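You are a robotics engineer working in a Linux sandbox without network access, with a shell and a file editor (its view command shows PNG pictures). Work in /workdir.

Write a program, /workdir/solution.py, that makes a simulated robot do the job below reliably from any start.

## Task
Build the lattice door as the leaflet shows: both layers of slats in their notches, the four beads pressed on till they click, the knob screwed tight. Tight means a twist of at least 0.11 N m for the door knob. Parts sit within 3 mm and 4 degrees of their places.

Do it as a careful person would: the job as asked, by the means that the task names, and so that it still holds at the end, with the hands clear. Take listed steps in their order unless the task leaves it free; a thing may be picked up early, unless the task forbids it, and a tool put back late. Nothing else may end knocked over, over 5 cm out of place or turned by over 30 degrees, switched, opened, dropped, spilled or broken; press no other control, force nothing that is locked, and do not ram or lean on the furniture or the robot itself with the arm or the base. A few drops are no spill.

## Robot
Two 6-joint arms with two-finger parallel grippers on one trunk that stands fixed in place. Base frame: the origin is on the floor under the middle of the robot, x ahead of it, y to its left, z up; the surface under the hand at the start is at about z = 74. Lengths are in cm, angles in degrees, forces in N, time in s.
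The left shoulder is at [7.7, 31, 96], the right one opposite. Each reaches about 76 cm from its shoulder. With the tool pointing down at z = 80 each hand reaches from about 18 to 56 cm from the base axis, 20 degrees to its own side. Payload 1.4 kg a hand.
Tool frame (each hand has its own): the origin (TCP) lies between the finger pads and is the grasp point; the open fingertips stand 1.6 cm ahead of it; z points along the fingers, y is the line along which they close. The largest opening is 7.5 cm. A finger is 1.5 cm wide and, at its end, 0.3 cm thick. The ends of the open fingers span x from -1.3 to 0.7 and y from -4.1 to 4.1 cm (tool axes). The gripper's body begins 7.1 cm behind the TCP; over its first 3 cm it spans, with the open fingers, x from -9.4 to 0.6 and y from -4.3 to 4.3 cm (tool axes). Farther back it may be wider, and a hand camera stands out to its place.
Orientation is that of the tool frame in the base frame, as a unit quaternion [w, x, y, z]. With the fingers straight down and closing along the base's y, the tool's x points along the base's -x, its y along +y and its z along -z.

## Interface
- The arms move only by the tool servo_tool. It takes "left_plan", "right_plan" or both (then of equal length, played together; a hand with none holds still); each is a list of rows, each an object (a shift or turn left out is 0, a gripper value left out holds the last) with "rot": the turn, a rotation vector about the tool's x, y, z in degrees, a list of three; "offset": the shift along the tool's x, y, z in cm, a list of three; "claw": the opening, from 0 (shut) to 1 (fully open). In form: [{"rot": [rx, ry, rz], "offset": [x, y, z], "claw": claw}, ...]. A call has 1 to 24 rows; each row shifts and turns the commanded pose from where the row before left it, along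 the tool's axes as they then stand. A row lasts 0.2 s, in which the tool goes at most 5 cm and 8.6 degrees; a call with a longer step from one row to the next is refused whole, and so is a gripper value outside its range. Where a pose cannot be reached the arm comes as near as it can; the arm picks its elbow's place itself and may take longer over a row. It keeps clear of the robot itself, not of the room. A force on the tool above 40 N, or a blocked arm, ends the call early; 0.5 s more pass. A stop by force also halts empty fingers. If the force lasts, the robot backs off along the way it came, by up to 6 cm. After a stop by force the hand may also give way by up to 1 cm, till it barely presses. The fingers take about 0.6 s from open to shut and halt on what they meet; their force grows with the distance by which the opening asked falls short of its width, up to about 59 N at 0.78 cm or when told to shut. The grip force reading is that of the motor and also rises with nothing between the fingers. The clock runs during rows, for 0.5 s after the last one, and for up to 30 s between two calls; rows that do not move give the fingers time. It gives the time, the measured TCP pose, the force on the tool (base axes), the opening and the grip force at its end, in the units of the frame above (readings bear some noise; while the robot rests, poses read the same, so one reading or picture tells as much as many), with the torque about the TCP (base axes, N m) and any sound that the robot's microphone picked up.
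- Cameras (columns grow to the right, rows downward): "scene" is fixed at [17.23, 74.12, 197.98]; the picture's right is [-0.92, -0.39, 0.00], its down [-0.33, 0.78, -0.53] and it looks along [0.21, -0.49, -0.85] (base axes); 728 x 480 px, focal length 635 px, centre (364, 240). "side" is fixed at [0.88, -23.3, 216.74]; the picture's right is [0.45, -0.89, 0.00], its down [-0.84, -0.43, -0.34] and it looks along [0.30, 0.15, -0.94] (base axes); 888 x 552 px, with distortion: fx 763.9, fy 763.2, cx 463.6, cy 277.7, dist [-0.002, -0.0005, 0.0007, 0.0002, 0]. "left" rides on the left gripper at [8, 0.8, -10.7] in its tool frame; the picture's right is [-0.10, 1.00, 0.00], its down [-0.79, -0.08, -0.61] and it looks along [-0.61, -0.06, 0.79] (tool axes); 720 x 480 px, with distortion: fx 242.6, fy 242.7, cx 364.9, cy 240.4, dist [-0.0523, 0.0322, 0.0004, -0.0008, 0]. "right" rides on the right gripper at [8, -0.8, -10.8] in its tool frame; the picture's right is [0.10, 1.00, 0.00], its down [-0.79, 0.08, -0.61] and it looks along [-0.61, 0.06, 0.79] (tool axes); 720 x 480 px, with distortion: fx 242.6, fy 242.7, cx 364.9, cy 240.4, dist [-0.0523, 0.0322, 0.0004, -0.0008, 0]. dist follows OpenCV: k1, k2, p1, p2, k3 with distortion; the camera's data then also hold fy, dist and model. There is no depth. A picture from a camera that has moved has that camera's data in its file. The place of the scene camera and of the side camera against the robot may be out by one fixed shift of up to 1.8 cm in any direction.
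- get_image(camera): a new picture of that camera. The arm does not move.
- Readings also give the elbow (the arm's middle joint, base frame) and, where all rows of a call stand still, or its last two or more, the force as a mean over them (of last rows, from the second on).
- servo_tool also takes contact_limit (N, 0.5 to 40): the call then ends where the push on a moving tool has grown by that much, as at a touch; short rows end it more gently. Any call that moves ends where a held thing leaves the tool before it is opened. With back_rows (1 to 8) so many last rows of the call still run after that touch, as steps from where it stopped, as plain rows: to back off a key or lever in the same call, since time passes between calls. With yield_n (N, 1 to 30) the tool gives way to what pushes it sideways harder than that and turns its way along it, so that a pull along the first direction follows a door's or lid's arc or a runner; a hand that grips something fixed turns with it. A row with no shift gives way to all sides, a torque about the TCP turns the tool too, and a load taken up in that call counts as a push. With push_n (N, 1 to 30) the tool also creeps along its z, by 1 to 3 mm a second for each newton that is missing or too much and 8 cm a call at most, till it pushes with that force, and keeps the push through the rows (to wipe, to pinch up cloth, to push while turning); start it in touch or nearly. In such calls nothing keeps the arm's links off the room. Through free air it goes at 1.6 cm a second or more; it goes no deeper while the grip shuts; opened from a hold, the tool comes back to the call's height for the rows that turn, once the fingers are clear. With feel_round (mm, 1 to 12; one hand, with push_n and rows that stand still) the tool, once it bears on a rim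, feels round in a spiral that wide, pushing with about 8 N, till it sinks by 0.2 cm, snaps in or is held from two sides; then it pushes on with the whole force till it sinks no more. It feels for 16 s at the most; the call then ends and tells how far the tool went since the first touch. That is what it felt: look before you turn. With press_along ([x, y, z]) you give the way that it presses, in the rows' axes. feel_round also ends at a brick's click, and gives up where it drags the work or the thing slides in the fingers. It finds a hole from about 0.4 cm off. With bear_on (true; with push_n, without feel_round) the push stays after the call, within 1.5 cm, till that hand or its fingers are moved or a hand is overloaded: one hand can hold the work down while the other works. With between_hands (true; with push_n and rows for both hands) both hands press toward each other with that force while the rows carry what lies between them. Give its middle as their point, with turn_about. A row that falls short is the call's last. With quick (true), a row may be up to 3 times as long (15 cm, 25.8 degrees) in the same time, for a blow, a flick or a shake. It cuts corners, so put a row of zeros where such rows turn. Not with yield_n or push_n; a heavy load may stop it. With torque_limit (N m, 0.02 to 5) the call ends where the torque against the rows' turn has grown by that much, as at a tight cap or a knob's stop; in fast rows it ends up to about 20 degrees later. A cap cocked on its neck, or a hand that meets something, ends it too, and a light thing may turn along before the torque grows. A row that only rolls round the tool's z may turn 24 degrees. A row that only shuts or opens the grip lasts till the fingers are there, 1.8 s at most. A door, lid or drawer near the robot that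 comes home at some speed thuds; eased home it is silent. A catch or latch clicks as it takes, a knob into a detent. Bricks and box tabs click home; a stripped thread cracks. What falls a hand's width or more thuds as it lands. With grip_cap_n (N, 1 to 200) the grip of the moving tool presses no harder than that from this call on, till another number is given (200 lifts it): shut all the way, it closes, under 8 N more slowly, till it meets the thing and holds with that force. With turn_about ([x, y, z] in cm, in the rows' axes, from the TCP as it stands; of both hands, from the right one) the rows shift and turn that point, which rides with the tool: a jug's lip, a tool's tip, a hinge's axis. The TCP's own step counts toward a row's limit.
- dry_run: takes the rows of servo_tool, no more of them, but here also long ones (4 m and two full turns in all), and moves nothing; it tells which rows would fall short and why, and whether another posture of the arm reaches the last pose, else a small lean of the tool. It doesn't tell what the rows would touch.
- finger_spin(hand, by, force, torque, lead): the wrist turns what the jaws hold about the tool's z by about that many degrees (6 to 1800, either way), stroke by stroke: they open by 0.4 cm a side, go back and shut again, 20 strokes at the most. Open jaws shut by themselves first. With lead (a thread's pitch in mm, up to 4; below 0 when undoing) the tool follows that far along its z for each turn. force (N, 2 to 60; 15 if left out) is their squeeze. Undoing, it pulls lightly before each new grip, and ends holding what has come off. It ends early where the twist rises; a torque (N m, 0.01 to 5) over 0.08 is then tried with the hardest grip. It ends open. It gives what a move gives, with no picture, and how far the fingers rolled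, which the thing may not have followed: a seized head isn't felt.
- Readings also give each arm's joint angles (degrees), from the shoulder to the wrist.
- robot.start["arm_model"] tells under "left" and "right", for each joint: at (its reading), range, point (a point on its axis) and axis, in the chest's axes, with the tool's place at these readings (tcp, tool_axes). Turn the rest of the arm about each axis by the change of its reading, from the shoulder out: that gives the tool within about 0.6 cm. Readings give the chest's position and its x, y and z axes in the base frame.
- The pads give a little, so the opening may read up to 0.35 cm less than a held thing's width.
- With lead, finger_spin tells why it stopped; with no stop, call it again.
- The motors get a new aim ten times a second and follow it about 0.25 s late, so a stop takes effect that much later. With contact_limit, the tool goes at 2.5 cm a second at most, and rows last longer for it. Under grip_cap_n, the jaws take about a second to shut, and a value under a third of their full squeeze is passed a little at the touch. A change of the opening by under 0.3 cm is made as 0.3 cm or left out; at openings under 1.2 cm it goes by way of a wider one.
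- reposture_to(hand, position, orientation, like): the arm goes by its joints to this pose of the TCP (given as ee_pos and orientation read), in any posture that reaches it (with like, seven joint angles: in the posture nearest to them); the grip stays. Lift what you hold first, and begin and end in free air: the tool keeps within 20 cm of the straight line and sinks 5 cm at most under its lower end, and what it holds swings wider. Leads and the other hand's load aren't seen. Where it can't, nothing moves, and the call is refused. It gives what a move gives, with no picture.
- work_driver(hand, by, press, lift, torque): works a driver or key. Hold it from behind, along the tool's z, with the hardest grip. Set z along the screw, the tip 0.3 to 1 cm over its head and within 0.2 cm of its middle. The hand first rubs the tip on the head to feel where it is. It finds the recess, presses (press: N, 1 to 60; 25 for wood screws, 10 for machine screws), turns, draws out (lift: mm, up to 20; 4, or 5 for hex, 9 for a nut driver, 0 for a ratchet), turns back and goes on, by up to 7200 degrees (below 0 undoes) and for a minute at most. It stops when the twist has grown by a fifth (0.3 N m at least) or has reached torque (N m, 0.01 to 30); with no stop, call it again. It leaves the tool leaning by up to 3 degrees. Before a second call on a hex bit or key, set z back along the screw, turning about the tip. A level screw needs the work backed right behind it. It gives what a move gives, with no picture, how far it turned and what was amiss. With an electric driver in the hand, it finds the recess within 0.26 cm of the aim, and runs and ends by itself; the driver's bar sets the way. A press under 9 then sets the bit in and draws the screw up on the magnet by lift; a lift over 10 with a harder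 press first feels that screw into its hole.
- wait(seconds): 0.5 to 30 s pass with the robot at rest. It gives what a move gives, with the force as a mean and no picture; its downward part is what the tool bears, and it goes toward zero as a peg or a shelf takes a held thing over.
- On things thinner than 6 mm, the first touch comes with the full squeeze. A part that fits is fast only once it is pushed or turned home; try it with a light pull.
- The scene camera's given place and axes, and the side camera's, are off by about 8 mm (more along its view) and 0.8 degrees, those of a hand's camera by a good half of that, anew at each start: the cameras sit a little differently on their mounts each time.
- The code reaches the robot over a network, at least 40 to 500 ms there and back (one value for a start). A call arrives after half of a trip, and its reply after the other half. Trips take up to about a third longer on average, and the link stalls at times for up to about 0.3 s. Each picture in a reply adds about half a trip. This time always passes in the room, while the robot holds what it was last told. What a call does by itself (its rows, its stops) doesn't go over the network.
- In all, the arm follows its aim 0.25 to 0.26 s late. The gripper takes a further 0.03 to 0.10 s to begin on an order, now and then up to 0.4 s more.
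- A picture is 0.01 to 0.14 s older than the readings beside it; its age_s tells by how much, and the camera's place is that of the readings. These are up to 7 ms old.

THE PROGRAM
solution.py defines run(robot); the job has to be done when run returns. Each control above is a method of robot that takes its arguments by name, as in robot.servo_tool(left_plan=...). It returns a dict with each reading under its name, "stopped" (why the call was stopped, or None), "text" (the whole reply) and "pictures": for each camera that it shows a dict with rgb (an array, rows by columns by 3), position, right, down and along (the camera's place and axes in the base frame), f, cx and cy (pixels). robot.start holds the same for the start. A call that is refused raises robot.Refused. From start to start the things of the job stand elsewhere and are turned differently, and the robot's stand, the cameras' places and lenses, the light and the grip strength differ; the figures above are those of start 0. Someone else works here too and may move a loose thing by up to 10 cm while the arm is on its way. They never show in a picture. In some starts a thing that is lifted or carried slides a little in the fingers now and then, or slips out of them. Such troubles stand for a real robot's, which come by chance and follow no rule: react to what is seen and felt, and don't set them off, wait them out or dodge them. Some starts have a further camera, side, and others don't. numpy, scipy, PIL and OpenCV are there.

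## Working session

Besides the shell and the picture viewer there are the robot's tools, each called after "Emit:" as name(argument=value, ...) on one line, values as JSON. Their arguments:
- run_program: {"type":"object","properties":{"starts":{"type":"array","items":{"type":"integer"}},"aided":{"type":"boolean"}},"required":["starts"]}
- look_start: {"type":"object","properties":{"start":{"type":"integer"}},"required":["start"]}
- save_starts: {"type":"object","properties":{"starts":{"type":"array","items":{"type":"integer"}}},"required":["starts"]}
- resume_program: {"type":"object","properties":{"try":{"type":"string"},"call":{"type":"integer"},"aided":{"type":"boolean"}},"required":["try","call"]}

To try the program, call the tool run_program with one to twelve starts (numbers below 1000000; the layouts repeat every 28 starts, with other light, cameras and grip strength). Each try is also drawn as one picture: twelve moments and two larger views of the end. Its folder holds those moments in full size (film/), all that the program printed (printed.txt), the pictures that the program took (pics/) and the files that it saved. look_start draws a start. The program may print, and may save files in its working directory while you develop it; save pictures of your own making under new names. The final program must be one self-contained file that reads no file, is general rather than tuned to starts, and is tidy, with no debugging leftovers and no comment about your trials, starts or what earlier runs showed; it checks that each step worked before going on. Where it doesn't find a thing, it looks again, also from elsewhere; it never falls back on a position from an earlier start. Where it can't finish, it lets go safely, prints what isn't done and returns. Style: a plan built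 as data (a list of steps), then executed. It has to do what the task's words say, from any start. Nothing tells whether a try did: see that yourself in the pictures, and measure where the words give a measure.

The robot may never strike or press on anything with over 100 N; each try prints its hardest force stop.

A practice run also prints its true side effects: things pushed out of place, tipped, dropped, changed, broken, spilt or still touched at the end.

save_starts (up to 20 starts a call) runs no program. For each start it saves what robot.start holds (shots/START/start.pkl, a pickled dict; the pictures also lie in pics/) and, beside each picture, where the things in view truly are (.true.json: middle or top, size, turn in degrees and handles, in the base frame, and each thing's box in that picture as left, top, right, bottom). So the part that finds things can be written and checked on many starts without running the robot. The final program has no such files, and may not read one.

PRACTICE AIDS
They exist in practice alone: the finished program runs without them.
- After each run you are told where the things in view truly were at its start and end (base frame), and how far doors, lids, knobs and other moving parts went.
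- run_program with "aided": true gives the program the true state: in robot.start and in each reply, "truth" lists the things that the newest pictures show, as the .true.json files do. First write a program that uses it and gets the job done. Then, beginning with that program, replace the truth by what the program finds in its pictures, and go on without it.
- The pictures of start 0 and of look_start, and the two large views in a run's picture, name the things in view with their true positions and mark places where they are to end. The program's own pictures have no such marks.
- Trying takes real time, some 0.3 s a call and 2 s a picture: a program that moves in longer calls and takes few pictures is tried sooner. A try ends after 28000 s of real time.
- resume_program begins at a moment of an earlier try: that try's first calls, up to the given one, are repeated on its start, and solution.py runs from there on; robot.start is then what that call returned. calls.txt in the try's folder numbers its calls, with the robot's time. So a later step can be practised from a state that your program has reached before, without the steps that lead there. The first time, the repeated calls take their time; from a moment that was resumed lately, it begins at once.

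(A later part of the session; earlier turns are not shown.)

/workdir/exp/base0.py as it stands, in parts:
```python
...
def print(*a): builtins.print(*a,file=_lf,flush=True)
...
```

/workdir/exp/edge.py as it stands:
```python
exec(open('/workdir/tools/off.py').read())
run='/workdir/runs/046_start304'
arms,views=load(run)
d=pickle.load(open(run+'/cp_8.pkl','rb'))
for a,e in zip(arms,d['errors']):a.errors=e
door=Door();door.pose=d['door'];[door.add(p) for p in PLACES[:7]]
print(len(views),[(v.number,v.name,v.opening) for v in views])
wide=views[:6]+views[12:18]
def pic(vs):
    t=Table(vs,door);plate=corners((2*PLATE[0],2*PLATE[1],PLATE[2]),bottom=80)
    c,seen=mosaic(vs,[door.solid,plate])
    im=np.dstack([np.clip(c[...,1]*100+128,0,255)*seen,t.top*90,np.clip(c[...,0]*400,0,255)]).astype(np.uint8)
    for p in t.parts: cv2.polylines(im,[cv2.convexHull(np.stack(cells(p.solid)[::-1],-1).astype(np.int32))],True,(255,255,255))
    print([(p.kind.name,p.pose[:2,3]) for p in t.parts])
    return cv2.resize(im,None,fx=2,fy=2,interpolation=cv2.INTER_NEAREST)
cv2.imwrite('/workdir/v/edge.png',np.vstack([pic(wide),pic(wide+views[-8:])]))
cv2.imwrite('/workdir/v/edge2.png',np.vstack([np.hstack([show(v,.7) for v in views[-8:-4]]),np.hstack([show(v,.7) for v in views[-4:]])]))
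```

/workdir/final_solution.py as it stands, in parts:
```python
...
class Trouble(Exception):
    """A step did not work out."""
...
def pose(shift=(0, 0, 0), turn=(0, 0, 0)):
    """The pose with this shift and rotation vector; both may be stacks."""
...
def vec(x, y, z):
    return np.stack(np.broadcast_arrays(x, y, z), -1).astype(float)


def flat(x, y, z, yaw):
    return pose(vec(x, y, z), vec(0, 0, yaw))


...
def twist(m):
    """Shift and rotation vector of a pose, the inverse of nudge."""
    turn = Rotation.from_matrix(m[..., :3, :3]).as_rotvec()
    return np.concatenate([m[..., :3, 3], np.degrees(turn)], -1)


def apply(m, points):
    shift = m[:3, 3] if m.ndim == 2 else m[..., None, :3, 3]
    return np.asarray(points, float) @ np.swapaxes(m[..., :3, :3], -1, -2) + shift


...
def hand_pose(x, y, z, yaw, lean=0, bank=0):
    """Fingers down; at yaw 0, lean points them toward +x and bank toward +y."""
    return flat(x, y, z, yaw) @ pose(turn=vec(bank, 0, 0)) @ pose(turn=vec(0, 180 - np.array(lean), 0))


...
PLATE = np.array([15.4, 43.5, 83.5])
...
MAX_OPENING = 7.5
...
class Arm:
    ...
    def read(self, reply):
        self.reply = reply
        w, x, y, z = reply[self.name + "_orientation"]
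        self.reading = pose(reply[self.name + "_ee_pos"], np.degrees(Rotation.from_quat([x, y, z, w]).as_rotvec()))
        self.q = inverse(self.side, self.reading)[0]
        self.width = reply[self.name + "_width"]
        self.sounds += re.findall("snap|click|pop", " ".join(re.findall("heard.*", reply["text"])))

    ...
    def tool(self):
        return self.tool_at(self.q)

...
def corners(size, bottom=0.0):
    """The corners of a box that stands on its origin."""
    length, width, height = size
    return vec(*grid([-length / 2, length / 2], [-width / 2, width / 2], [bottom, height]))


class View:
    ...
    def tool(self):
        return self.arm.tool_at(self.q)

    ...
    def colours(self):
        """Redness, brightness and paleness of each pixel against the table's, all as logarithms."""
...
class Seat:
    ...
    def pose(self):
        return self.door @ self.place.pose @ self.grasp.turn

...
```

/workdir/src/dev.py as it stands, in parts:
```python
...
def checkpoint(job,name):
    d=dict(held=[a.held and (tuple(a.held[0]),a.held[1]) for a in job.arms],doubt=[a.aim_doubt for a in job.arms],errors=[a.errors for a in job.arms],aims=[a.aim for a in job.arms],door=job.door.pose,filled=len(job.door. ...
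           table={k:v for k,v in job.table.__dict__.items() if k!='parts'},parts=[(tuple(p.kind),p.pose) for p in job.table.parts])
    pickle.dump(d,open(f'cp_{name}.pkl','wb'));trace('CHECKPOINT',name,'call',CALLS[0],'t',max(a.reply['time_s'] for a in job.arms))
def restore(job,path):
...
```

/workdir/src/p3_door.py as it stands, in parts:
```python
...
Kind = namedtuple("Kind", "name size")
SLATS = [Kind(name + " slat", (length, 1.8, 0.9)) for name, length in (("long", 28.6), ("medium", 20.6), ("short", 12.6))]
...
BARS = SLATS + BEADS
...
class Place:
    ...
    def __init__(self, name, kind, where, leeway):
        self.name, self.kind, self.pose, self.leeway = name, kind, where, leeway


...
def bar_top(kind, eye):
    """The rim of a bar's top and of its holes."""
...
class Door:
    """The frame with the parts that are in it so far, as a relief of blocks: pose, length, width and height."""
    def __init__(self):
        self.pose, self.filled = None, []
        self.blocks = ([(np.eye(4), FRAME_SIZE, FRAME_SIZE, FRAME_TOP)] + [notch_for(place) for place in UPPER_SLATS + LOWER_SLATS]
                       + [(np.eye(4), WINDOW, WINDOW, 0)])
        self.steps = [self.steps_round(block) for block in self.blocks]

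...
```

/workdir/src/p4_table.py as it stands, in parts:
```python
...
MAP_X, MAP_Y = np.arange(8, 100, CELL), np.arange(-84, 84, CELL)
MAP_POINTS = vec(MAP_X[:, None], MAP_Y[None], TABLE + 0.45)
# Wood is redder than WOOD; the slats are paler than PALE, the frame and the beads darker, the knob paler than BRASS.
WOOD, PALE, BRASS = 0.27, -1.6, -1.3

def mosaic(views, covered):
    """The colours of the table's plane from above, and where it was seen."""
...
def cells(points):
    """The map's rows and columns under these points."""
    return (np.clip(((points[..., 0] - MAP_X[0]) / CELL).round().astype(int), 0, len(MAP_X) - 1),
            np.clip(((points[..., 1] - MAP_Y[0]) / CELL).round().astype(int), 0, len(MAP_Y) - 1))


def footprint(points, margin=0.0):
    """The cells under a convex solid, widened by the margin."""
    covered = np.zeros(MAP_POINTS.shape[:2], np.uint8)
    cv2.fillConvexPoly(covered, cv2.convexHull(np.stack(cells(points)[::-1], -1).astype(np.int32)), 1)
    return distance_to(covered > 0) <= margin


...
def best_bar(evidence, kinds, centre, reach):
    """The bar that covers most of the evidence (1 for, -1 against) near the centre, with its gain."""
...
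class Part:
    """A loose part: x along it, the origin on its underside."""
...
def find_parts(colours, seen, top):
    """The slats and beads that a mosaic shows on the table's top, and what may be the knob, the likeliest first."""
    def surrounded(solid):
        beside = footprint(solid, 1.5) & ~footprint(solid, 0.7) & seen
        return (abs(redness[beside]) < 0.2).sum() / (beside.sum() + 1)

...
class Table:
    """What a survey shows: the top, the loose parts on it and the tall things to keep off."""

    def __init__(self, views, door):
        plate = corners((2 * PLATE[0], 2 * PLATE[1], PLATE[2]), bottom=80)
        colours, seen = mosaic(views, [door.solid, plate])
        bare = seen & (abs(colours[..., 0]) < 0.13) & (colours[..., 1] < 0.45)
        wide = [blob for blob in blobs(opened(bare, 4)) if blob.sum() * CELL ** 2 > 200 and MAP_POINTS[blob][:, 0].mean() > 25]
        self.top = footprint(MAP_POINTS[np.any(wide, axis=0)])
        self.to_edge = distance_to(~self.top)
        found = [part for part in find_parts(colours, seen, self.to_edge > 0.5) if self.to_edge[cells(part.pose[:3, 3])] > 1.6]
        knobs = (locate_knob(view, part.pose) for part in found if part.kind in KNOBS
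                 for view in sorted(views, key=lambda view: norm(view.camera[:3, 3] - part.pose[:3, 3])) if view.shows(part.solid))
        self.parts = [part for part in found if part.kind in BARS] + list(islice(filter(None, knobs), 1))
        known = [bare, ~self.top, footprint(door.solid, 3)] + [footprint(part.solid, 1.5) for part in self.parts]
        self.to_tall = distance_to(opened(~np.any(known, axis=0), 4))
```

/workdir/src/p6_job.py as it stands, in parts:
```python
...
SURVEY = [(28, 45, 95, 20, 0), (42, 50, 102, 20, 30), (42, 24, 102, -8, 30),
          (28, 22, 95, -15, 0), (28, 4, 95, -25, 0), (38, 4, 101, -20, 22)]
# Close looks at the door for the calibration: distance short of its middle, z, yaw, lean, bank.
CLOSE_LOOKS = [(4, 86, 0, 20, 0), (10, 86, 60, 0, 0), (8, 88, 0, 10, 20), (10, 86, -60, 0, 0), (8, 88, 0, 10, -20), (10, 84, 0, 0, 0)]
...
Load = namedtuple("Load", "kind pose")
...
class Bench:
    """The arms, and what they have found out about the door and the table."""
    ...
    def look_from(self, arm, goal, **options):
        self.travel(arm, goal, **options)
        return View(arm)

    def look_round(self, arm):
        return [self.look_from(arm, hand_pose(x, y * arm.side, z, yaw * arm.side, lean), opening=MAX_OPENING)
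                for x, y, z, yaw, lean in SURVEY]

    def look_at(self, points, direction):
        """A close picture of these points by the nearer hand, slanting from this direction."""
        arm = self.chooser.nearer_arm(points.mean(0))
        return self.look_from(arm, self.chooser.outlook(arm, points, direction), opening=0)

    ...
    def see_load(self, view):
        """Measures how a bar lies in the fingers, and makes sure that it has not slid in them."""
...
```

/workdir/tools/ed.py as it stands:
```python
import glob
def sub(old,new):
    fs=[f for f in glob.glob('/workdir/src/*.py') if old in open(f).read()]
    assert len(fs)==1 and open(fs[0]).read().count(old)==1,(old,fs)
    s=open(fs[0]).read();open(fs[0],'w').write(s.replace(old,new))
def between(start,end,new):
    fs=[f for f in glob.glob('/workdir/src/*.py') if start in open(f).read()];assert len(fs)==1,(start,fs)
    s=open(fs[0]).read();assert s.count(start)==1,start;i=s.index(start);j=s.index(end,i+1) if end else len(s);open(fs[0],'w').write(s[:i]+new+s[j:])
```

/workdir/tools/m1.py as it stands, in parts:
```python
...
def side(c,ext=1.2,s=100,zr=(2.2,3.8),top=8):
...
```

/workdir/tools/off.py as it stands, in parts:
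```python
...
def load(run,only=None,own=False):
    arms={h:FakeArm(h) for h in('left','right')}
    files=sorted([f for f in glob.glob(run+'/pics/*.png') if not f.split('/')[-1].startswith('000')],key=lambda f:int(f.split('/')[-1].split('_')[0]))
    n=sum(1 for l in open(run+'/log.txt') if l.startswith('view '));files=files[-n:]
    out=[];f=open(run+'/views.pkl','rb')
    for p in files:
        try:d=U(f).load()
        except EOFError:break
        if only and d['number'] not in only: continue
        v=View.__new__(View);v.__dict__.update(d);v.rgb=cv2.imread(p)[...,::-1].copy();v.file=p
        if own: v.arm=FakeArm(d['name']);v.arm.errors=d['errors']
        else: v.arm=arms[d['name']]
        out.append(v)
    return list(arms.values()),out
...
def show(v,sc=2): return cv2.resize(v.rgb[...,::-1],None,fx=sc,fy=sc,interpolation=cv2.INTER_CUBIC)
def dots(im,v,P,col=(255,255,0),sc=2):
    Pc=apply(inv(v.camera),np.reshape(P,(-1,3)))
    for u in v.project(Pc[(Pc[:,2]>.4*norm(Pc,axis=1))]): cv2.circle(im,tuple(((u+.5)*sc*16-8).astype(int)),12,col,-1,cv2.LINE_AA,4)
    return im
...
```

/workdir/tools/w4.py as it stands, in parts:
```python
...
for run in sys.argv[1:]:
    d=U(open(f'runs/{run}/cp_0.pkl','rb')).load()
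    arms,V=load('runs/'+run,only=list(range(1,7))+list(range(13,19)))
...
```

```bash
cd /workdir && cat > exp/mos.py <<'EOF'
exec(open('/workdir/tools/off.py').read())
import os
def trace(*a):pass
runs=sorted(r for r in glob.glob('/workdir/runs/0[34]*_start*') if os.path.exists(r+'/cp_0.pkl') and r.split('/')[-1][:3] in('034','035','036','038','039','040','042','046'))
for run in runs[int(sys.argv[1])::2]:
    try:
        L=open(run+'/log.txt').read().split('CHECKPOINT')[0]
        if 'TROUBLE' in L: continue
        arms,views=load(run,only=range(1,30))
        d=pickle.load(open(run+'/cp_0.pkl','rb'))
        for a,e in zip(arms,d['errors']):a.errors=e
        door=Door();door.pose=d['door']
        wide=[v for v in views if v.name=='left'][:6]+[v for v in views if v.name=='right'][:6]
        plate=corners((2*PLATE[0],2*PLATE[1],PLATE[2]),bottom=80)
        c,seen=mosaic(wide,[door.solid,plate])
        pickle.dump((c.astype(np.float32),seen,d['table']['to_edge'],d['parts']),open('/workdir/exp/mos/'+run.split('/')[-1]+'.pkl','wb'))
    except Exception as e: print(run,repr(e))
EOF
mkdir -p exp/mos; (python3 exp/mos.py 0 & python3 exp/mos.py 1; wait); ls exp/mos | wc -l
cat > exp/mos2.py <<'EOF'
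exec(open('/workdir/tools/off.py').read())
R={'slat':[],'bead':[]}
for f in sorted(glob.glob('/workdir/exp/mos/*.pkl')):
    c,seen,te,parts=pickle.load(open(f,'rb'))
    for k,p in parts:
        k=Kind(*k)
        if k not in BARS: continue
        m=footprint(Part(k,p).solid)&(c[...,0]>WOOD);sh=c[m,2]/c[m,0]
        R[k.name.split()[1]].append((np.median(c[m,0]),np.median(c[m,2]),np.median(sh),*np.percentile(sh,[10,90])-np.median(sh)))
for k,r in R.items():print(k,len(r));print(np.percentile(r,[0,1,5,50,95,99,100],axis=0).T)
EOF
python3 exp/mos2.py
```

```text
66
slat 660
[[ 0.49  0.52  0.53  0.56  0.59  0.6   0.6 ]
 [-1.4  -1.28 -1.21 -1.   -0.8  -0.73 -0.7 ]
 [-2.47 -2.41 -2.22 -1.85 -1.49 -1.37 -1.28]
 [-0.82 -0.66 -0.56 -0.36 -0.25 -0.22 -0.15]
 [ 0.14  0.16  0.19  0.28  0.43  0.6   0.76]]
bead 264
[[ 0.79  0.82  0.84  0.9   0.98  1.    1.02]
 [-3.09 -3.05 -2.93 -2.62 -2.37 -2.29 -2.26]
 [-3.42 -3.27 -3.17 -2.91 -2.71 -2.64 -2.63]
 [-0.47 -0.38 -0.34 -0.23 -0.15 -0.13 -0.11]
 [ 0.09  0.12  0.14  0.2   0.3   0.38  0.46]]
```

```bash
cd /workdir && cp -r src src_old8 && sed -n '/def see_load/,/view.arm.held = Load/p;/def look_round/,/def facing_door/p' src/p6_job.py && sed -n '/^def find_parts/,/^class Table/p' src/p4_table.py | cut -c1-200 && grep -n "look_round" src/*.py
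```

```text
    def look_round(self, arm):
        return [self.look_from(arm, hand_pose(x, y * arm.side, z, yaw * arm.side, lean), opening=MAX_OPENING)
                for x, y, z, yaw, lean in SURVEY]

    def look_at(self, points, direction):
        """A close picture of these points by the nearer hand, slanting from this direction."""
        arm = self.chooser.nearer_arm(points.mean(0))
        return self.look_from(arm, self.chooser.outlook(arm, points, direction), opening=0)

    def map_table(self, views):
        """Finds the parts in these pictures; if some are missing, looks behind the frame's rails as well."""
        self.table = Table(views, self.door)
        if len(self.table.parts) + len(self.door.filled) < len(PLACES):
            trace("SECOND SURVEY", len(self.table.parts))
            strip = vec(FRAME_SIZE / 2 + 2, np.linspace(-12, 12, 5), 0)
            sides = self.door.pose @ flat(0, 0, 0, [0, 90, 180, 270])
            self.table = Table(views + [self.look_at(apply(side, strip), side[:3, 0]) for side in sides], self.door)

    def facing_door(self, arm, short, z, yaw, lean, bank):
    def see_load(self, view):
        """Measures how a bar lies in the fingers, and makes sure that it has not slid in them."""
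        kind, held = view.arm.held
        fit_bar = partial(view.fit, hidden=view.gripper_mask(1), pivot=inv(held)[:3, 3])
        guess, edges, loosely = view.tool @ held, partial(bar_edges, kind), (0.6, 0.03, 0.4, 0.1, 6, 0.4)
        rough = fit_bar(partial(bar_outline, kind), guess, loosely, (24, 14, 8), by_colour=True).pose
        steady = fit_bar(edges, guess, (0.3, 0.03, 0.02, 0.1, 0.2, 0.4), (5, 3, 2))
        slid = max(bar_score(fit_bar(edges, start, loosely, (8, 5, 3, 2)), kind) for start in (guess, rough))
        trace("load fit", steady.score, twist(inv(guess) @ steady.pose)[[0, 2, 4]], "gain", float(slid - bar_score(steady, kind)))
        if slid - bar_score(steady, kind) > 0.2 + 0.15 * self.slides:
            self.slides += 1
            raise Trouble(f"the {kind.name} has slid in the fingers")
        view.arm.held = Load(kind, inv(view.tool) @ steady.pose)
def find_parts(colours, seen, top):
    """The slats and beads that a mosaic shows on the table's top, and what may be the knob, the likeliest first."""
    def surrounded(solid):
        beside = footprint(solid, 1.5) & ~footprint(solid, 0.7) & seen
        return (abs(redness[beside]) < 0.2).sum() / (beside.sum() + 1)

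    redness, parts, knobs = colours[..., 0], [], []
    wood = (redness > WOOD) & top
    for blob in blobs(wood & (distance_to(opened(wood, 5.5)) > 2)):
        points = MAP_POINTS[blob]
        centre, reach = points[:, :2].mean(0), norm(np.ptp(points, axis=0)) / 2 + 3
        if reach < 6.5 and surrounded(points) > 0.6:
            knobs.append((np.maximum(redness[blob] - WOOD, 0).sum(), Part(LYING_KNOB, flat(*centre, TABLE, 0))))
        near = distance_to(blob) < 0.6
        rest = near.copy()
        while 6.5 < reach < 30 and rest.sum() * CELL ** 2 > 14:
            evidence = np.where(near, np.clip(redness / WOOD - 1, -1, rest), -1.0 * seen).astype(np.float32)
            _, part = best_bar(evidence, BARS, centre, reach)
            dark = np.median(colours[footprint(part.solid), 2]) < PALE
            evidence[(evidence > 0) & ((colours[..., 2] < -2.45 * redness) != dark)] *= 0.3
            gain, part = best_bar(evidence, BEADS if dark else SLATS, centre, reach)
            if gain < (0.72 if dark else 0.55) * np.prod(part.kind.size[:2]) or surrounded(part.solid) < 0.3:
                break
            trace("found", part.kind.name, part.pose[:2, 3], yaw_of(part.pose), "gain", gain / np.prod(part.kind.size[:2]), "red", float(np.percentile(redness[footprint(part.solid)], 75)), "free", sur
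            parts.append(part)
            rest &= ~footprint(part.solid, 0.5)
    trace("knobs", [(round(float(a), 1), k.pose[:2, 3]) for a, k in knobs])
    return parts + [knob for size, knob in sorted(knobs, key=lambda pair: -pair[0])[:3] if size > 3]


class Table:
src/p6_job.py:66:    def look_round(self, arm):
src/p6_job.py:118:            views = self.look_round(arm)
src/p6_job.py:152:        left, right = (self.look_round(arm) for arm in self.arms)
```

```bash
cd /workdir && cat > /tmp/e.py <<'EOF'
exec(open('/workdir/tools/ed.py').read())
between('''        guess, edges, loosely = view.tool @ held, partial(bar_edges, kind), (0.6''','''        view.arm.held = Load(kind, inv(view.tool) @ steady.pose)''',
'''        guess, edges, score = view.tool @ held, partial(bar_edges, kind), partial(bar_score, kind=kind)
        loosely, tightly = (0.6, 0.03, 0.4, 0.1, 6, 0.4), (0.3, 0.03, 0.02, 0.1, 0.2, 0.4)
        steady = fit_bar(edges, guess, tightly, (5, 3, 2))
        rough = fit_bar(partial(bar_outline, kind), guess, loosely, (24, 14, 8), by_colour=True).pose
        tipped = [fit_bar(edges, start, loosely, (8, 5, 3, 2)) for start in (guess, rough)]
        shifts = inv(held)[0, 3] - np.arange(kind.size[0] / 2, -kind.size[0] / 2, -0.5)
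        shifted = [fit_bar(edges, guess @ pose((shift, 0, 0)), tightly, (5, 3, 2)) for shift in shifts if 1.5 < abs(shift) < 10]
        slid = max(tipped + shifted, key=score)
        trace("load fit", steady.score, twist(inv(guess) @ steady.pose)[[0, 2, 4]], "gain", float(score(slid) - score(steady)), twist(inv(guess) @ slid.pose)[[0, 2, 4]])
        if score(slid) - score(steady) > 0.2 + 0.15 * self.slides:
            self.slides += 1
            view.arm.held = Load(kind, held @ pose(((inv(guess) @ slid.pose)[0, 3], 0, 0)))
            raise Trouble(f"the {kind.name} has slid in the fingers")
''')
sub('''            dark = np.median(colours[footprint(part.solid), 2]) < PALE
            evidence[(evidence > 0) & ((colours[..., 2] < -2.45 * redness) != dark)] *= 0.3
''','''            own = footprint(part.solid)
            dark = np.median(colours[own, 2]) < PALE
            other_wood = (shade - np.median(shade[own])) * (1 if dark else -1) > 0.55
            evidence[(evidence > 0) & other_wood] *= 0.3
''')
sub('''    wood = (redness > WOOD) & top
''','''    wood, shade = (redness > WOOD) & top, colours[..., 2] / np.maximum(redness, WOOD)
''')
sub('WOOD, PALE, BRASS = 0.27, -1.6, -1.3','WOOD, PALE, BRASS = 0.27, -1.75, -1.3')
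sub('''    def look_round(self, arm):
        return [self.look_from(arm, hand_pose(x, y * arm.side, z, yaw * arm.side, lean), opening=MAX_OPENING)
                for x, y, z, yaw, lean in SURVEY]
''','''    def look_round(self, arm, looks=SURVEY, opening=MAX_OPENING):
        return [self.look_from(arm, hand_pose(x, y * arm.side, z, yaw * arm.side, lean), opening=opening)
                for x, y, z, yaw, lean in looks]
''')
sub('''if some are missing, looks behind the frame's rails as well."""''','''if some are missing, looks behind the frame's rails and from elsewhere too."""''')
sub('''            self.table = Table(views + [self.look_at(apply(side, strip), side[:3, 0]) for side in sides], self.door)
''','''            further = [self.look_at(apply(side, strip), side[:3, 0]) for side in sides]
            further += [view for arm in self.arms for view in self.look_round(arm, FURTHER_LOOKS, opening=0)]
            self.table = Table(views + further, self.door)
''')
sub('''# Close looks at the door for the calibration''','''FURTHER_LOOKS = [(36, 36, 98, 0, 10), (32, 54, 97, -10, 10)]
# Close looks at the door for the calibration''')
EOF
python3 /tmp/e.py && cat > exp/mos3.py <<'EOF'
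exec(open('/workdir/tools/off.py').read())
import re
G=[]
def trace(*a):
    if a[0]=='found':G.append((a[1],a[5]))
old=dict(globals());src=open('/workdir/src_old8/p4_table.py').read();exec(src,old)
rng=np.random.default_rng(int(sys.argv[1]))
def same(found,parts):
    bars=[(k[0],p[:2,3]) for k,p in parts if Kind(*k) in BARS];found=[f for f in found if f.kind in BARS]
    return sum(not any(f.kind.name==n and norm(f.pose[:2,3]-c)<0.8 for f in found) for n,c in bars),len(found)-len(bars)
tot={'old':0,'new':0,'n':0}
for f in sorted(glob.glob('/workdir/exp/mos/*.pkl'))[int(sys.argv[1])::2]:
    c,seen,te,parts=pickle.load(open(f,'rb'))
    r=same(find_parts(c,seen,te>.5),parts)
    if r!=(0,0):print(f,'plain',r)
    # lay a slat against a bead
    P=[(Kind(*k),p) for k,p in parts]
    for trial in range(2):
        s=rng.choice([i for i,(k,p) in enumerate(P) if k in SLATS]);b=rng.choice([i for i,(k,p) in enumerate(P) if k in BEADS])
        new=P[b][1]@flat(rng.uniform(-6,6),2.15*rng.choice([-1,1]),0,0)
        m=footprint(Part(P[s][0],new).solid,0.3)
        if te[m].min()<1 or not seen[m].all() or any((footprint(Part(*P[i]).solid,1)&m).any() for i in range(len(P)) if i not in(s,b)):continue
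        d=c.copy();d[footprint(Part(*P[s]).solid,.8)]=0
        src_=c[cells(apply(P[s][1]@inv(new),MAP_POINTS[m]))];d[m]=np.where((src_[:,:1]>d[m][:,:1]*.55),src_,d[m])
        truth=[(tuple(k),new if i==s else p) for i,(k,p) in enumerate(P)]
        crop=(te>.5)&footprint(Part(*P[b]).solid,14);truth=[truth[s],truth[b]]
        g=len(G);a,bb=same(old['find_parts'](d,seen,crop),truth)[0],same(find_parts(d,seen,crop),truth)[0];del G[g:]
        tot['old']+=a>0;tot['new']+=bb>0;tot['n']+=1
print(tot)
for k in('slat','bead'):print(k,np.percentile([g for n,g in G if k in n],[0,1,5,50,100]))
EOF
time (python3 exp/mos3.py 0 & python3 exp/mos3.py 1; wait); sed -i 's/views\[-8:\])\]))/views[25:29]+views[31:33]+views[35:37])]))/' exp/edge.py; python3 exp/edge.py | grep -v "^knob"
```

```text
{'old': 6, 'new': 6, 'n': 50}
slat [0.82 0.85 0.87 0.91 0.96]
bead [0.97 0.98 0.99 1.02 1.05]
/workdir/exp/mos/036_start100.pkl plain (0, 1)
/workdir/exp/mos/039_start207.pkl plain (0, 1)
{'old': 2, 'new': 10, 'n': 50}
slat [0.6  0.78 0.85 0.91 0.96]
bead [0.95 0.95 0.98 1.02 1.04]
37 [(1, 'left', 7.49), (2, 'left', 7.49), (3, 'left', 7.49), (4, 'left', 7.49), (5, 'left', 7.49), (6, 'left', 7.49), (7, 'left', 7.49), (8, 'left', 7.49), (9, 'left', 7.49), (10, 'left', 7.49), (11, 'left', 7.49), (12, 'left', 7.49), (13, 'right', 7.49), (14, 'right', 7.49), (15, 'right', 7.49), (16, 'right', 7.49), (17, 'right', 7.49), (18, 'right', 7.49), (19, 'right', 7.49), (20, 'right', 7.49), (21, 'right', 7.49), (22, 'right', 7.49), (23, 'right', 7.49), (24, 'right', 7.49), (25, 'left', 7.49), (26, 'right', 0.0), (27, 'left', 0.0), (28, 'left', 0.0), (29, 'left', 0.0), (30, 'left', 0.0), (31, 'left', 0.0), (32, 'left', 0.0), (33, 'left', 0.0), (34, 'right', 0.0), (35, 'right', 0.0), (36, 'right', 0.0), (37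, 'right', 0.0)]
found long bead [34.05 38.11] 97.50 gain 1.04 red 0.96 free 0.99
found medium slat [ 37.11 -59.1 ] 91.50 gain 0.87 red 0.55 free 0.92
found long bead [ 55.61 -42.65] 4.50 gain 1.01 red 0.91 free 1.00
found short bead [ 60.11 -54.17] 174.00 gain 1.02 red 0.90 free 1.00
found short bead [60.65 52.65] 129.00 gain 1.04 red 0.94 free 0.99
found short slat [ 66.69 -32.95] 58.50 gain 0.90 red 0.55 free 1.00
found short slat [70.18 37.68] 28.50 gain 0.81 red 0.56 free 1.00
[('long bead', array([34.05, 38.11])), ('medium slat', array([ 37.11, -59.1 ])), ('long bead', array([ 55.61, -42.65])), ('short bead', array([ 60.11, -54.17])), ('short bead', array([60.65, 52.65])), ('short slat', array([ 66.69, -32.95])), ('short slat', array([70.18, 37.68])), ('lying knob', array([53.45, 33.92]))]
found long bead [34.21 38.16] 97.50 gain 1.02 red 0.97 free 0.95
found medium slat [ 37.39 -59.  ] 91.50 gain 0.92 red 0.55 free 0.93
found short slat [ 44.3  -70.64] 172.50 gain 0.58 red 0.63 free 0.41
found long bead [ 55.76 -42.79] 4.50 gain 1.00 red 0.90 free 1.00
found short bead [ 60.1  -54.04] 174.00 gain 0.99 red 0.90 free 1.00
found short bead [60.82 52.67] 129.00 gain 1.04 red 0.94 free 0.96
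found short slat [ 66.7  -32.97] 58.50 gain 0.90 red 0.55 free 1.00
found short slat [70.19 37.69] 28.50 gain 0.81 red 0.56 free 1.00
[('long bead', array([34.21, 38.16])), ('medium slat', array([ 37.39, -59.  ])), ('long bead', array([ 55.76, -42.79])), ('short bead', array([ 60.1 , -54.04])), ('short bead', array([60.82, 52.67])), ('short slat', array([ 66.7 , -32.97])), ('short slat', array([70.19, 37.69])), ('lying knob', array([53.46, 33.94]))]
real	2m49.263s
user	5m9.404s
sys	0m0.505s
```

```bash
cd /workdir && cat > /tmp/e.py <<'EOF'
exec(open('/workdir/tools/ed.py').read())
sub('''            other_wood = (shade - np.median(shade[own])) * (1 if dark else -1) > 0.55
            evidence[(evidence > 0) & other_wood] *= 0.3
''','''            other_wood = shade > SHADE if dark else shade < min(SHADE, np.median(shade[own]) - 0.4)
            evidence[(evidence > 0) & other_wood] *= 0.3
''')
sub('WOOD, PALE, BRASS = 0.27, -1.75, -1.3','''WOOD, PALE, BRASS = 0.27, -1.6, -1.3
# Paleness per redness, which also holds at blurred edges: the slats' is mostly above SHADE, the beads' below.
SHADE = -2.45''')
EOF
python3 /tmp/e.py; time (python3 exp/mos3.py 0 & python3 exp/mos3.py 1; wait); python3 exp/edge.py | grep -v "^knob" | tail -12
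cat > exp/hull.py <<'EOF'
exec(open('/workdir/tools/off.py').read())
for f in sorted(glob.glob('/workdir/exp/mos/*.pkl')):
    c,seen,te,parts=pickle.load(open(f,'rb'));top=te>0
    w=[(MAP_Y[top[cells(vec(x,0,0))[0]]][[0,-1]]) for x in(42,60,78)]
    print(f.split('/')[-1][:-4],np.ravel(w).round().astype(int),end=' | ')
EOF
python3 exp/hull.py
```

```text
/workdir/exp/mos/036_start100.pkl plain (0, 1)
{'old': 2, 'new': 8, 'n': 50}
slat [0.61 0.8  0.85 0.9  0.96]
bead [0.94 0.95 0.97 1.01 1.04]
/workdir/exp/mos/035_start116.pkl plain (0, 1)
{'old': 6, 'new': 6, 'n': 50}
slat [0.65 0.84 0.86 0.91 0.96]
bead [0.95 0.96 0.98 1.01 1.05]
found short slat [ 66.69 -32.95] 58.50 gain 0.89 red 0.55 free 1.00
found short slat [70.18 37.68] 28.50 gain 0.81 red 0.56 free 1.00
[('long bead', array([34.05, 38.11])), ('medium slat', array([ 37.11, -59.1 ])), ('long bead', array([ 55.61, -42.65])), ('short bead', array([ 60.11, -54.17])), ('short bead', array([60.65, 52.65])), ('short slat', array([ 66.69, -32.95])), ('short slat', array([70.18, 37.68])), ('lying knob', array([53.45, 33.92]))]
found long bead [34.21 38.16] 97.50 gain 1.02 red 0.97 free 0.95
found medium slat [ 37.39 -59.  ] 91.50 gain 0.89 red 0.55 free 0.93
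found short slat [ 44.3  -70.64] 172.50 gain 0.58 red 0.63 free 0.41
found long bead [ 55.76 -42.79] 4.50 gain 1.00 red 0.90 free 1.00
found short bead [ 60.1  -54.04] 174.00 gain 0.99 red 0.90 free 1.00
found short bead [60.82 52.67] 129.00 gain 1.04 red 0.94 free 0.96
found short slat [ 66.7  -32.97] 58.50 gain 0.89 red 0.55 free 1.00
found short slat [70.19 37.69] 28.50 gain 0.81 red 0.56 free 1.00
[('long bead', array([34.21, 38.16])), ('medium slat', array([ 37.39, -59.  ])), ('long bead', array([ 55.76, -42.79])), ('short bead', array([ 60.1 , -54.04])), ('short bead', array([60.82, 52.67])), ('short slat', array([ 66.7 , -32.97])), ('short slat', array([70.19, 37.69])), ('lying knob', array([53.46, 33.94]))]
035_start111 [-75  65 -75  65 -75  65] | 035_start112 [-74  65 -75  66 -75  66] | 035_start113 [-70  70 -71  70 -71  70] | 035_start114 [-70  70 -71  70 -71  71] | 035_start115 [-65  74 -65  74 -65  74] | 035_start116 [-70  70 -70  70 -70  70] | 035_start117 [-84  55 -84  56 -84  56] | 035_start118 [-79  60 -79  61 -79  62] | 035_start119 [-74  65 -75  65 -75  65] | 035_start124 [-84  55 -84  56 -84  56] | 035_start127 [-70  70 -70  70 -70  70] | 035_start129 [-70  70 -70  70 -71  70] | 036_start100 [-65  75 -65  75 -65  76] | 036_start102 [-84  55 -84  56 -84  56] | 036_start103 [-80  60 -80  60 -80  61] | 036_start104 [-80  60 -80  60 -80  60] | 036_start105 [-80  60 -80  61 -80  62] | 036_start120 [-75  65 -75  66 -76  66] | 036_start121 [-75  65 -75  65 -75  66] | 036_start122 [-75  64 -75  65 -75  65] | 036_start123 [-74  65 -74  65 -75  66] | 036_start125 [-70  70 -70  71 -71  72] | 036_start126 [-75  65 -75  65 -75  65] | 036_start152 [-84  55 -84  56 -84  56] | 038_start106 [-70  70 -70  70 -71  70] | 038_start107 [-79  60 -79  60 -79  60] | 038_start108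 [-70  70 -70  70 -70  70] | 038_start109 [-65  74 -66  75 -66  76] | 038_start110 [-74  65 -75  65 -75  66] | 038_start131 [-80  60 -80  60 -79  60] | 038_start180 [-84  55 -84  55 -84  55] | 039_start200 [-70  70 -70  70 -70  70] | 039_start201 [-84  55 -84  56 -84  56] | 039_start202 [-79  60 -79  60 -79  61] | 039_start203 [-74  65 -75  65 -75  65] | 039_start204 [-75  65 -75  66 -76  66] | 039_start205 [-75  65 -76  64 -77  62] | 039_start206 [-74  64 -74  65 -74  65] | 039_start207 [-74  64 -72  66 -71  67] | 039_start208 [-84  55 -84  56 -84  56] | 039_start209 [-70  70 -70  70 -71  70] | 039_start210 [-75  65 -76  65 -75  65] | 039_start211 [-70  70 -70  70 -70  69] | 040_start205 [-75  65 -75  66 -75  66] | 040_start207 [-74  65 -75  65 -75  65] | 040_start212 [-65  75 -65  75 -66  76] | 040_start213 [-70  70 -70  70 -70  70] | 040_start214 [-84  55 -84  56 -84  56] | 040_start215 [-80  60 -80  60 -79  61] | 040_start216 [-79  60 -79  60 -79  60] | 040_start217 [-79  60 -80  61 -80  62] | 040_start218 [-70  70 -70  70 -71  70] | 040_start219 [-79  60 -79  60 -79  60] | 040_start220 [-70  70 -70  70 -71  70] | 040_start221 [-65  75 -65  75 -65  76] | 042_start222 [-74  65 -75  66 -75  67] | 042_start224 [-74  65 -75  65 -76  65] | 042_start225 [-70  70 -71  70 -71  69] | 042_start226 [-70  70 -70  71 -71  72] | 042_start227 [-65  74 -65  75 -65  74] | 042_start228 [-69  70 -70  70 -70  70] | 042_start229 [-84  55 -84  56 -84  56] | 042_start230 [-79  60 -80  60 -80  61] | 042_start231 [-74  65 -75  65 -75  65] | 042_start232 [-75  65 -76  66 -76  66] | 042_start233 [-75  65 -75  65 -75  65] | 
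real	2m36.622s
user	4m53.524s
sys	0m0.509s
```

```bash
cd /workdir && cat > /tmp/e.py <<'EOF'
exec(open('/workdir/tools/ed.py').read())
between('''            own = footprint(part.solid)
''','''                break
            trace("found"''','''            dark = np.median(colours[footprint(part.solid), 2]) < PALE
            other_wood = (evidence > 0) & ((colours[..., 2] < -2.45 * redness) != dark)
            _, part = best_bar(np.where(other_wood, 0.3 * evidence, evidence), BEADS if dark else SLATS, centre, reach)
            cover = evidence[footprint(part.solid)].mean()
            if cover < (0.7 if dark else 0.55) or surrounded(part.solid) < 0.3:
''')
sub('"gain", gain / np.prod(part.kind.size[:2])','"gain", float(cover)')
sub('''WOOD, PALE, BRASS = 0.27, -1.6, -1.3
# Paleness per redness, which also holds at blurred edges: the slats' is mostly above SHADE, the beads' below.
SHADE = -2.45''','WOOD, PALE, BRASS = 0.27, -1.6, -1.3')
sub('''    wood, shade = (redness > WOOD) & top, colours[..., 2] / np.maximum(redness, WOOD)
''','''    wood = (redness > WOOD) & top
''')
sub('''    def __init__(self, views, door):
''','''    def __init__(self, views, door, top=None):
''')
sub('''        self.top = footprint(MAP_POINTS[np.any(wide, axis=0)])
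''','''        self.top = footprint(MAP_POINTS[np.any(wide, axis=0)]) if top is None else top
''')
sub('Table(views + further, self.door)','Table(views + further, self.door, self.table.top)')
EOF
python3 /tmp/e.py; sed -i "s/r=same(find_parts(c,seen,te>.5),parts)/r=same([p for p in find_parts(c,seen,te>.5) if te[cells(p.pose[:3,3])]>1.6],parts)/" exp/mos3.py; time (python3 exp/mos3.py 0 & python3 exp/mos3.py 1; wait); sed -i 's/t=Table(vs,door);/t=Table(vs,door,Table(wide,door).top);/' exp/edge.py; python3 exp/edge.py | grep -v "^knob" | tail -9
```

```text
{'old': 6, 'new': 20, 'n': 50}
slat [0.72 0.73 0.77 0.84 0.96]
bead [0.81 0.82 0.86 0.94 1.  ]
/workdir/exp/mos/035_start127.pkl plain (0, 1)
/workdir/exp/mos/039_start207.pkl plain (1, -1)
{'old': 2, 'new': 14, 'n': 50}
slat [0.64 0.72 0.75 0.83 0.96]
bead [0.79 0.82 0.85 0.94 0.99]
found short slat [70.18 37.68] 28.50 gain 0.75 red 0.56 free 1.00
found long bead [34.21 38.16] 97.50 gain 0.94 red 0.97 free 0.95
found medium slat [ 37.33 -58.78] 91.50 gain 0.87 red 0.55 free 0.94
found long bead [ 55.76 -42.79] 4.50 gain 0.97 red 0.90 free 1.00
found short bead [ 60.1  -54.04] 174.00 gain 0.90 red 0.90 free 1.00
found short bead [60.82 52.67] 129.00 gain 0.98 red 0.94 free 0.96
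found short slat [ 66.7  -32.97] 58.50 gain 0.87 red 0.55 free 1.00
found short slat [70.19 37.69] 28.50 gain 0.76 red 0.56 free 1.00
[('long bead', array([34.21, 38.16])), ('medium slat', array([ 37.33, -58.78])), ('long bead', array([ 55.76, -42.79])), ('short bead', array([ 60.1 , -54.04])), ('short bead', array([60.82, 52.67])), ('short slat', array([ 66.7 , -32.97])), ('short slat', array([70.19, 37.69])), ('lying knob', array([53.46, 33.94]))]
real	1m37.716s
user	3m12.649s
sys	0m0.224s
```

```bash
cd /workdir && cat > exp/mos4.py <<'EOF'
exec(open('/workdir/tools/off.py').read())
def trace(*a):pass
src=open('/workdir/src_old8/p4_table.py').read()
line='evidence[(evidence > 0) & ((colours[..., 2] < -2.45 * redness) != dark)] *= 0.3'
V={'old':line,
 'w.5':line.replace('0.3','0.5'),
 'b2.65':line.replace('-2.45','(-2.45 if dark else -2.65)'),
 'b2.65w.4':line.replace('-2.45','(-2.45 if dark else -2.65)').replace('0.3','0.4'),
 'b2.6':line.replace('-2.45','-2.6'),
 'b2.6w.4':line.replace('-2.45','-2.6').replace('0.3','0.4')}
F={}
for k,l in V.items():
    g=dict(globals());exec(src.replace(line,l),g);F[k]=g['find_parts']
rng=np.random.default_rng(int(sys.argv[1]))
def missed(found,parts):
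    return sum(not any(f.kind.name==k[0] and norm(f.pose[:2,3]-p[:2,3])<0.8 for f in found) for k,p in parts)
tot={k:np.zeros(4,int) for k in V}
for f in sorted(glob.glob('/workdir/exp/mos/*.pkl'))[int(sys.argv[1])::2]:
    c,seen,te,parts=pickle.load(open(f,'rb'))
    P=[(Kind(*k),p) for k,p in parts]
    for trial in range(2):
        s=rng.choice([i for i,(k,p) in enumerate(P) if k in SLATS]);b=rng.choice([i for i,(k,p) in enumerate(P) if k in BEADS])
        if trial==0:
            m=footprint(Part(*P[s]).solid,.9);d=c.copy();w=m&(c[...,0]>WOOD);d[m,2]*=-2.6/np.median(c[w,2]/c[w,0])
            for k in V: tot[k][:2]+=missed(F[k](d,seen,m),[P[s]])>0,1
        new=P[b][1]@flat(rng.uniform(-6,6),2.15*rng.choice([-1,1]),0,0)
        m=footprint(Part(P[s][0],new).solid,0.3)
        if te[m].min()<1 or not seen[m].all() or any((footprint(Part(*P[i]).solid,1)&m).any() for i in range(len(P)) if i not in(s,b)):continue
        d=c.copy();d[footprint(Part(*P[s]).solid,.8)]=0
        src_=c[cells(apply(P[s][1]@inv(new),MAP_POINTS[m]))];d[m]=np.where((src_[:,:1]>d[m][:,:1]*.55),src_,d[m])
        crop=footprint(Part(*P[b]).solid,1)|footprint(Part(P[s][0],new).solid,1)
        for k in V: tot[k][2:]+=missed(F[k](d,seen,crop),[(P[s][0],new),P[b]])>0,1
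print(tot)
EOF
time (python3 exp/mos4.py 0 & python3 exp/mos4.py 1; wait)
```

```text
{'old': array([23, 33,  2, 50]), 'w.5': array([ 2, 33,  6, 50]), 'b2.65': array([ 1, 33,  4, 50]), 'b2.65w.4': array([ 1, 33,  6, 50]), 'b2.6': array([ 1, 33,  3, 50]), 'b2.6w.4': array([ 1, 33,  4, 50])}
{'old': array([23, 33,  6, 50]), 'w.5': array([ 0, 33,  6, 50]), 'b2.65': array([ 0, 33,  5, 50]), 'b2.65w.4': array([ 0, 33,  5, 50]), 'b2.6': array([ 0, 33,  8, 50]), 'b2.6w.4': array([ 0, 33,  8, 50])}
real	2m28.315s
user	4m33.787s
sys	0m0.477s
```

```bash
cd /workdir && cat > /tmp/e.py <<'EOF'
exec(open('/workdir/tools/ed.py').read())
between('''            other_wood = (evidence > 0)''','''                break
            trace("found"''','''            other_wood = colours[..., 2] > -2.45 * redness if dark else colours[..., 2] < -2.65 * redness
            evidence[(evidence > 0) & other_wood] *= 0.3
            gain, part = best_bar(evidence, BEADS if dark else SLATS, centre, reach)
            if gain < (0.72 if dark else 0.55) * np.prod(part.kind.size[:2]) or surrounded(part.solid) < 0.3:
''')
sub('"gain", float(cover)','"gain", gain / np.prod(part.kind.size[:2])')
EOF
python3 /tmp/e.py; diff -r src_old8 src | cut -c1-180; python3 exp/edge.py | grep -v "^knob" | tail -16 | cut -c1-100
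cat > exp/ends4.py <<'EOF'
exec(open('/workdir/tools/off.py').read())
def trace(*a):pass
runs=sorted(glob.glob('/workdir/runs/04[02]_start*')+glob.glob('/workdir/runs/039_start*'))[int(sys.argv[1])::2]
rng=np.random.default_rng(1);b=Bench.__new__(Bench);R=[];A=[]
def check(v,kind,held):
    b.slides=0;v.arm.held=Load(kind,held)
    try:b.see_load(v);return False,v.arm.held.pose
    except Trouble:return True,v.arm.held.pose
for run in runs:
    arms,views=load(run,own=True);prev=None
    for v in views:
        h=v.held;first=h and (prev is None or not prev.held or prev.name!=v.name);prev=v
        if not h or Kind(*h[0]) not in BARS: continue
        kind,held=Kind(*h[0]),h[1]
        al,p=check(v,kind,held);dx=(inv(held)@p)[0,3];A.append(al)
        if al and abs(dx)>1:print(run[-12:],v.number,kind.name,'alarm, shift %.1f'%dx)
        if first and not al:
            s=rng.choice([-1,1])*rng.uniform(1.5,7)
            al,p=check(v,kind,held@pose((s,0,0)));R.append((s,al,(inv(held)@p)[0,3]))
        for k in('tone','colours'):v.__dict__.pop(k,None)
R=np.array(R);print('alarms',sum(A),len(A))
for m in(R[:,0]<0,R[:,0]>0):print('detected',R[m,1].mean(),'right',(abs(R[m,2])<.5).mean(),'worse',(abs(R[m,2])>abs(R[m,0])+.5).mean())
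EOF
time (python3 exp/ends4.py 0 & python3 exp/ends4.py 1; wait)
```

```text
diff -r src_old8/p4_table.py src/p4_table.py
210c210,211
<             evidence[(evidence > 0) & ((colours[..., 2] < -2.45 * redness) != dark)] *= 0.3
---
>             other_wood = colours[..., 2] > -2.45 * redness if dark else colours[..., 2] < -2.65 * redness
>             evidence[(evidence > 0) & other_wood] *= 0.3
224c225
<     def __init__(self, views, door):
---
>     def __init__(self, views, door, top=None):
229c230
<         self.top = footprint(MAP_POINTS[np.any(wide, axis=0)])
---
>         self.top = footprint(MAP_POINTS[np.any(wide, axis=0)]) if top is None else top
diff -r src_old8/p6_job.py src/p6_job.py
5a6
> FURTHER_LOOKS = [(36, 36, 98, 0, 10), (32, 54, 97, -10, 10)]
66,68c67,69
<     def look_round(self, arm):
<         return [self.look_from(arm, hand_pose(x, y * arm.side, z, yaw * arm.side, lean), opening=MAX_OPENING)
<                 for x, y, z, yaw, lean in SURVEY]
---
>     def look_round(self, arm, looks=SURVEY, opening=MAX_OPENING):
>         return [self.look_from(arm, hand_pose(x, y * arm.side, z, yaw * arm.side, lean), opening=opening)
>                 for x, y, z, yaw, lean in looks]
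76c77
<         """Finds the parts in these pictures; if some are missing, looks behind the frame's rails as well."""
---
>         """Finds the parts in these pictures; if some are missing, looks behind the frame's rails and from elsewhere too."""
82c83,85
<             self.table = Table(views + [self.look_at(apply(side, strip), side[:3, 0]) for side in sides], self.door)
---
>             further = [self.look_at(apply(side, strip), side[:3, 0]) for side in sides]
>             further += [view for arm in self.arms for view in self.look_round(arm, FURTHER_LOOKS, opening=0)]
>             self.table = Table(views + further, self.door, self.table.top)
172c175,177
<         guess, edges, loosely = view.tool @ held, partial(bar_edges, kind), (0.6, 0.03, 0.4, 0.1, 6, 0.4)
---
>         guess, edges, score = view.tool @ held, partial(bar_edges, kind), partial(bar_score, kind=kind)
>         loosely, tightly = (0.6, 0.03, 0.4, 0.1, 6, 0.4), (0.3, 0.03, 0.02, 0.1, 0.2, 0.4)
>         steady = fit_bar(edges, guess, tightly, (5, 3, 2))
174,177c179,184
<         steady = fit_bar(edges, guess, (0.3, 0.03, 0.02, 0.1, 0.2, 0.4), (5, 3, 2))
<         slid = max(bar_score(fit_bar(edges, start, loosely, (8, 5, 3, 2)), kind) for start in (guess, rough))
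<         trace("load fit", steady.score, twist(inv(guess) @ steady.pose)[[0, 2, 4]], "gain", float(slid - bar_score(steady, kind)))
<         if slid - bar_score(steady, kind) > 0.2 + 0.15 * self.slides:
---
>         tipped = [fit_bar(edges, start, loosely, (8, 5, 3, 2)) for start in (guess, rough)]
>         shifts = inv(held)[0, 3] - np.arange(kind.size[0] / 2, -kind.size[0] / 2, -0.5)
>         shifted = [fit_bar(edges, guess @ pose((shift, 0, 0)), tightly, (5, 3, 2)) for shift in shifts if 1.5 < abs(shift) < 10]
>         slid = max(tipped + shifted, key=score)
>         trace("load fit", steady.score, twist(inv(guess) @ steady.pose)[[0, 2, 4]], "gain", float(score(slid) - score(steady)), twist(inv(guess) @ slid.pose)[[0, 2, 4]])
>         if score(slid) - score(steady) > 0.2 + 0.15 * self.slides:
178a186
>             view.arm.held = Load(kind, held @ pose(((inv(guess) @ slid.pose)[0, 3], 0, 0)))
[('long bead', array([34.05, 38.11])), ('medium slat', array([ 37.11, -58.85])), ('long bead', array
found long bead [34.05 38.11] 97.50 gain 1.04 red 0.96 free 0.99
found medium slat [ 37.11 -58.85] 91.50 gain 0.65 red 0.55 free 0.93
found long bead [ 55.61 -42.65] 4.50 gain 1.01 red 0.91 free 1.00
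found short bead [ 60.11 -54.17] 174.00 gain 1.02 red 0.90 free 1.00
found short bead [60.65 52.65] 129.00 gain 1.04 red 0.94 free 0.99
found short slat [ 66.69 -32.95] 58.50 gain 0.90 red 0.55 free 1.00
found short slat [70.18 37.68] 28.50 gain 0.81 red 0.56 free 1.00
found long bead [34.21 38.16] 97.50 gain 1.02 red 0.97 free 0.95
found medium slat [ 37.33 -58.78] 91.50 gain 0.84 red 0.55 free 0.94
found long bead [ 55.76 -42.79] 4.50 gain 1.00 red 0.90 free 1.00
found short bead [ 60.1  -54.04] 174.00 gain 0.99 red 0.90 free 1.00
found short bead [60.82 52.67] 129.00 gain 1.04 red 0.94 free 0.96
found short slat [ 66.7  -32.97] 58.50 gain 0.90 red 0.55 free 1.00
found short slat [70.19 37.69] 28.50 gain 0.81 red 0.56 free 1.00
[('long bead', array([34.21, 38.16])), ('medium slat', array([ 37.33, -58.78])), ('long bead', array
042_start223 91 medium slat alarm, shift 1.2
alarms 25 547
detected 0.9708029197080292 right 0.9562043795620438 worse 0.0072992700729927005
detected 0.944 right 0.936 worse 0.0
039_start208 44 medium slat alarm, shift -7.4
040_start220 121 short slat alarm, shift -1.2
alarms 25 562
detected 0.9655172413793104 right 0.9379310344827586 worse 0.0
detected 0.9552238805970149 right 0.9477611940298507 worse 0.007462686567164179
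real	4m52.692s
user	8m29.863s
sys	0m8.522s
```

```bash
cd /workdir && cat > exp/ends5.py <<'EOF'
exec(open('/workdir/tools/off.py').read())
arms,vs=load('/workdir/runs/039_start208',only=[43,44],own=True);v=vs[1]
kind,held=Kind(*v.held[0]),v.held[1]
im=show(v,1.3);P=bar_top(kind,None)[0]
dots(im,v,apply(v.tool@held,P),(255,255,0),1.3);dots(im,v,apply(v.tool@held@pose((-7.4,0,0)),P),(255,0,255),1.3)
cv2.imwrite('/workdir/v/s208.png',np.hstack([show(vs[0],1.3),im]))
print(inv(held)[:3,3])
EOF
python3 exp/ends5.py; cat runs/039_start208/printed.txt
```

```text
[ 3.25 -0.    1.94]
lay one lower medium slat: the medium slat has slid in the fingers
lay one lower medium slat: stopped in row 6 (right hand): the held thing left the tool; the commanded pose is now the measured one
lay one upper medium slat: the medium slat has slid in the fingers
lay one upper medium slat: stopped in row 6 (left hand): the held thing left the tool; the commanded pose is now the measured one
press on one short bead: stopped in row 6 (right hand): the held thing left the tool; the commanded pose is now the measured one
The lattice door is built.
```

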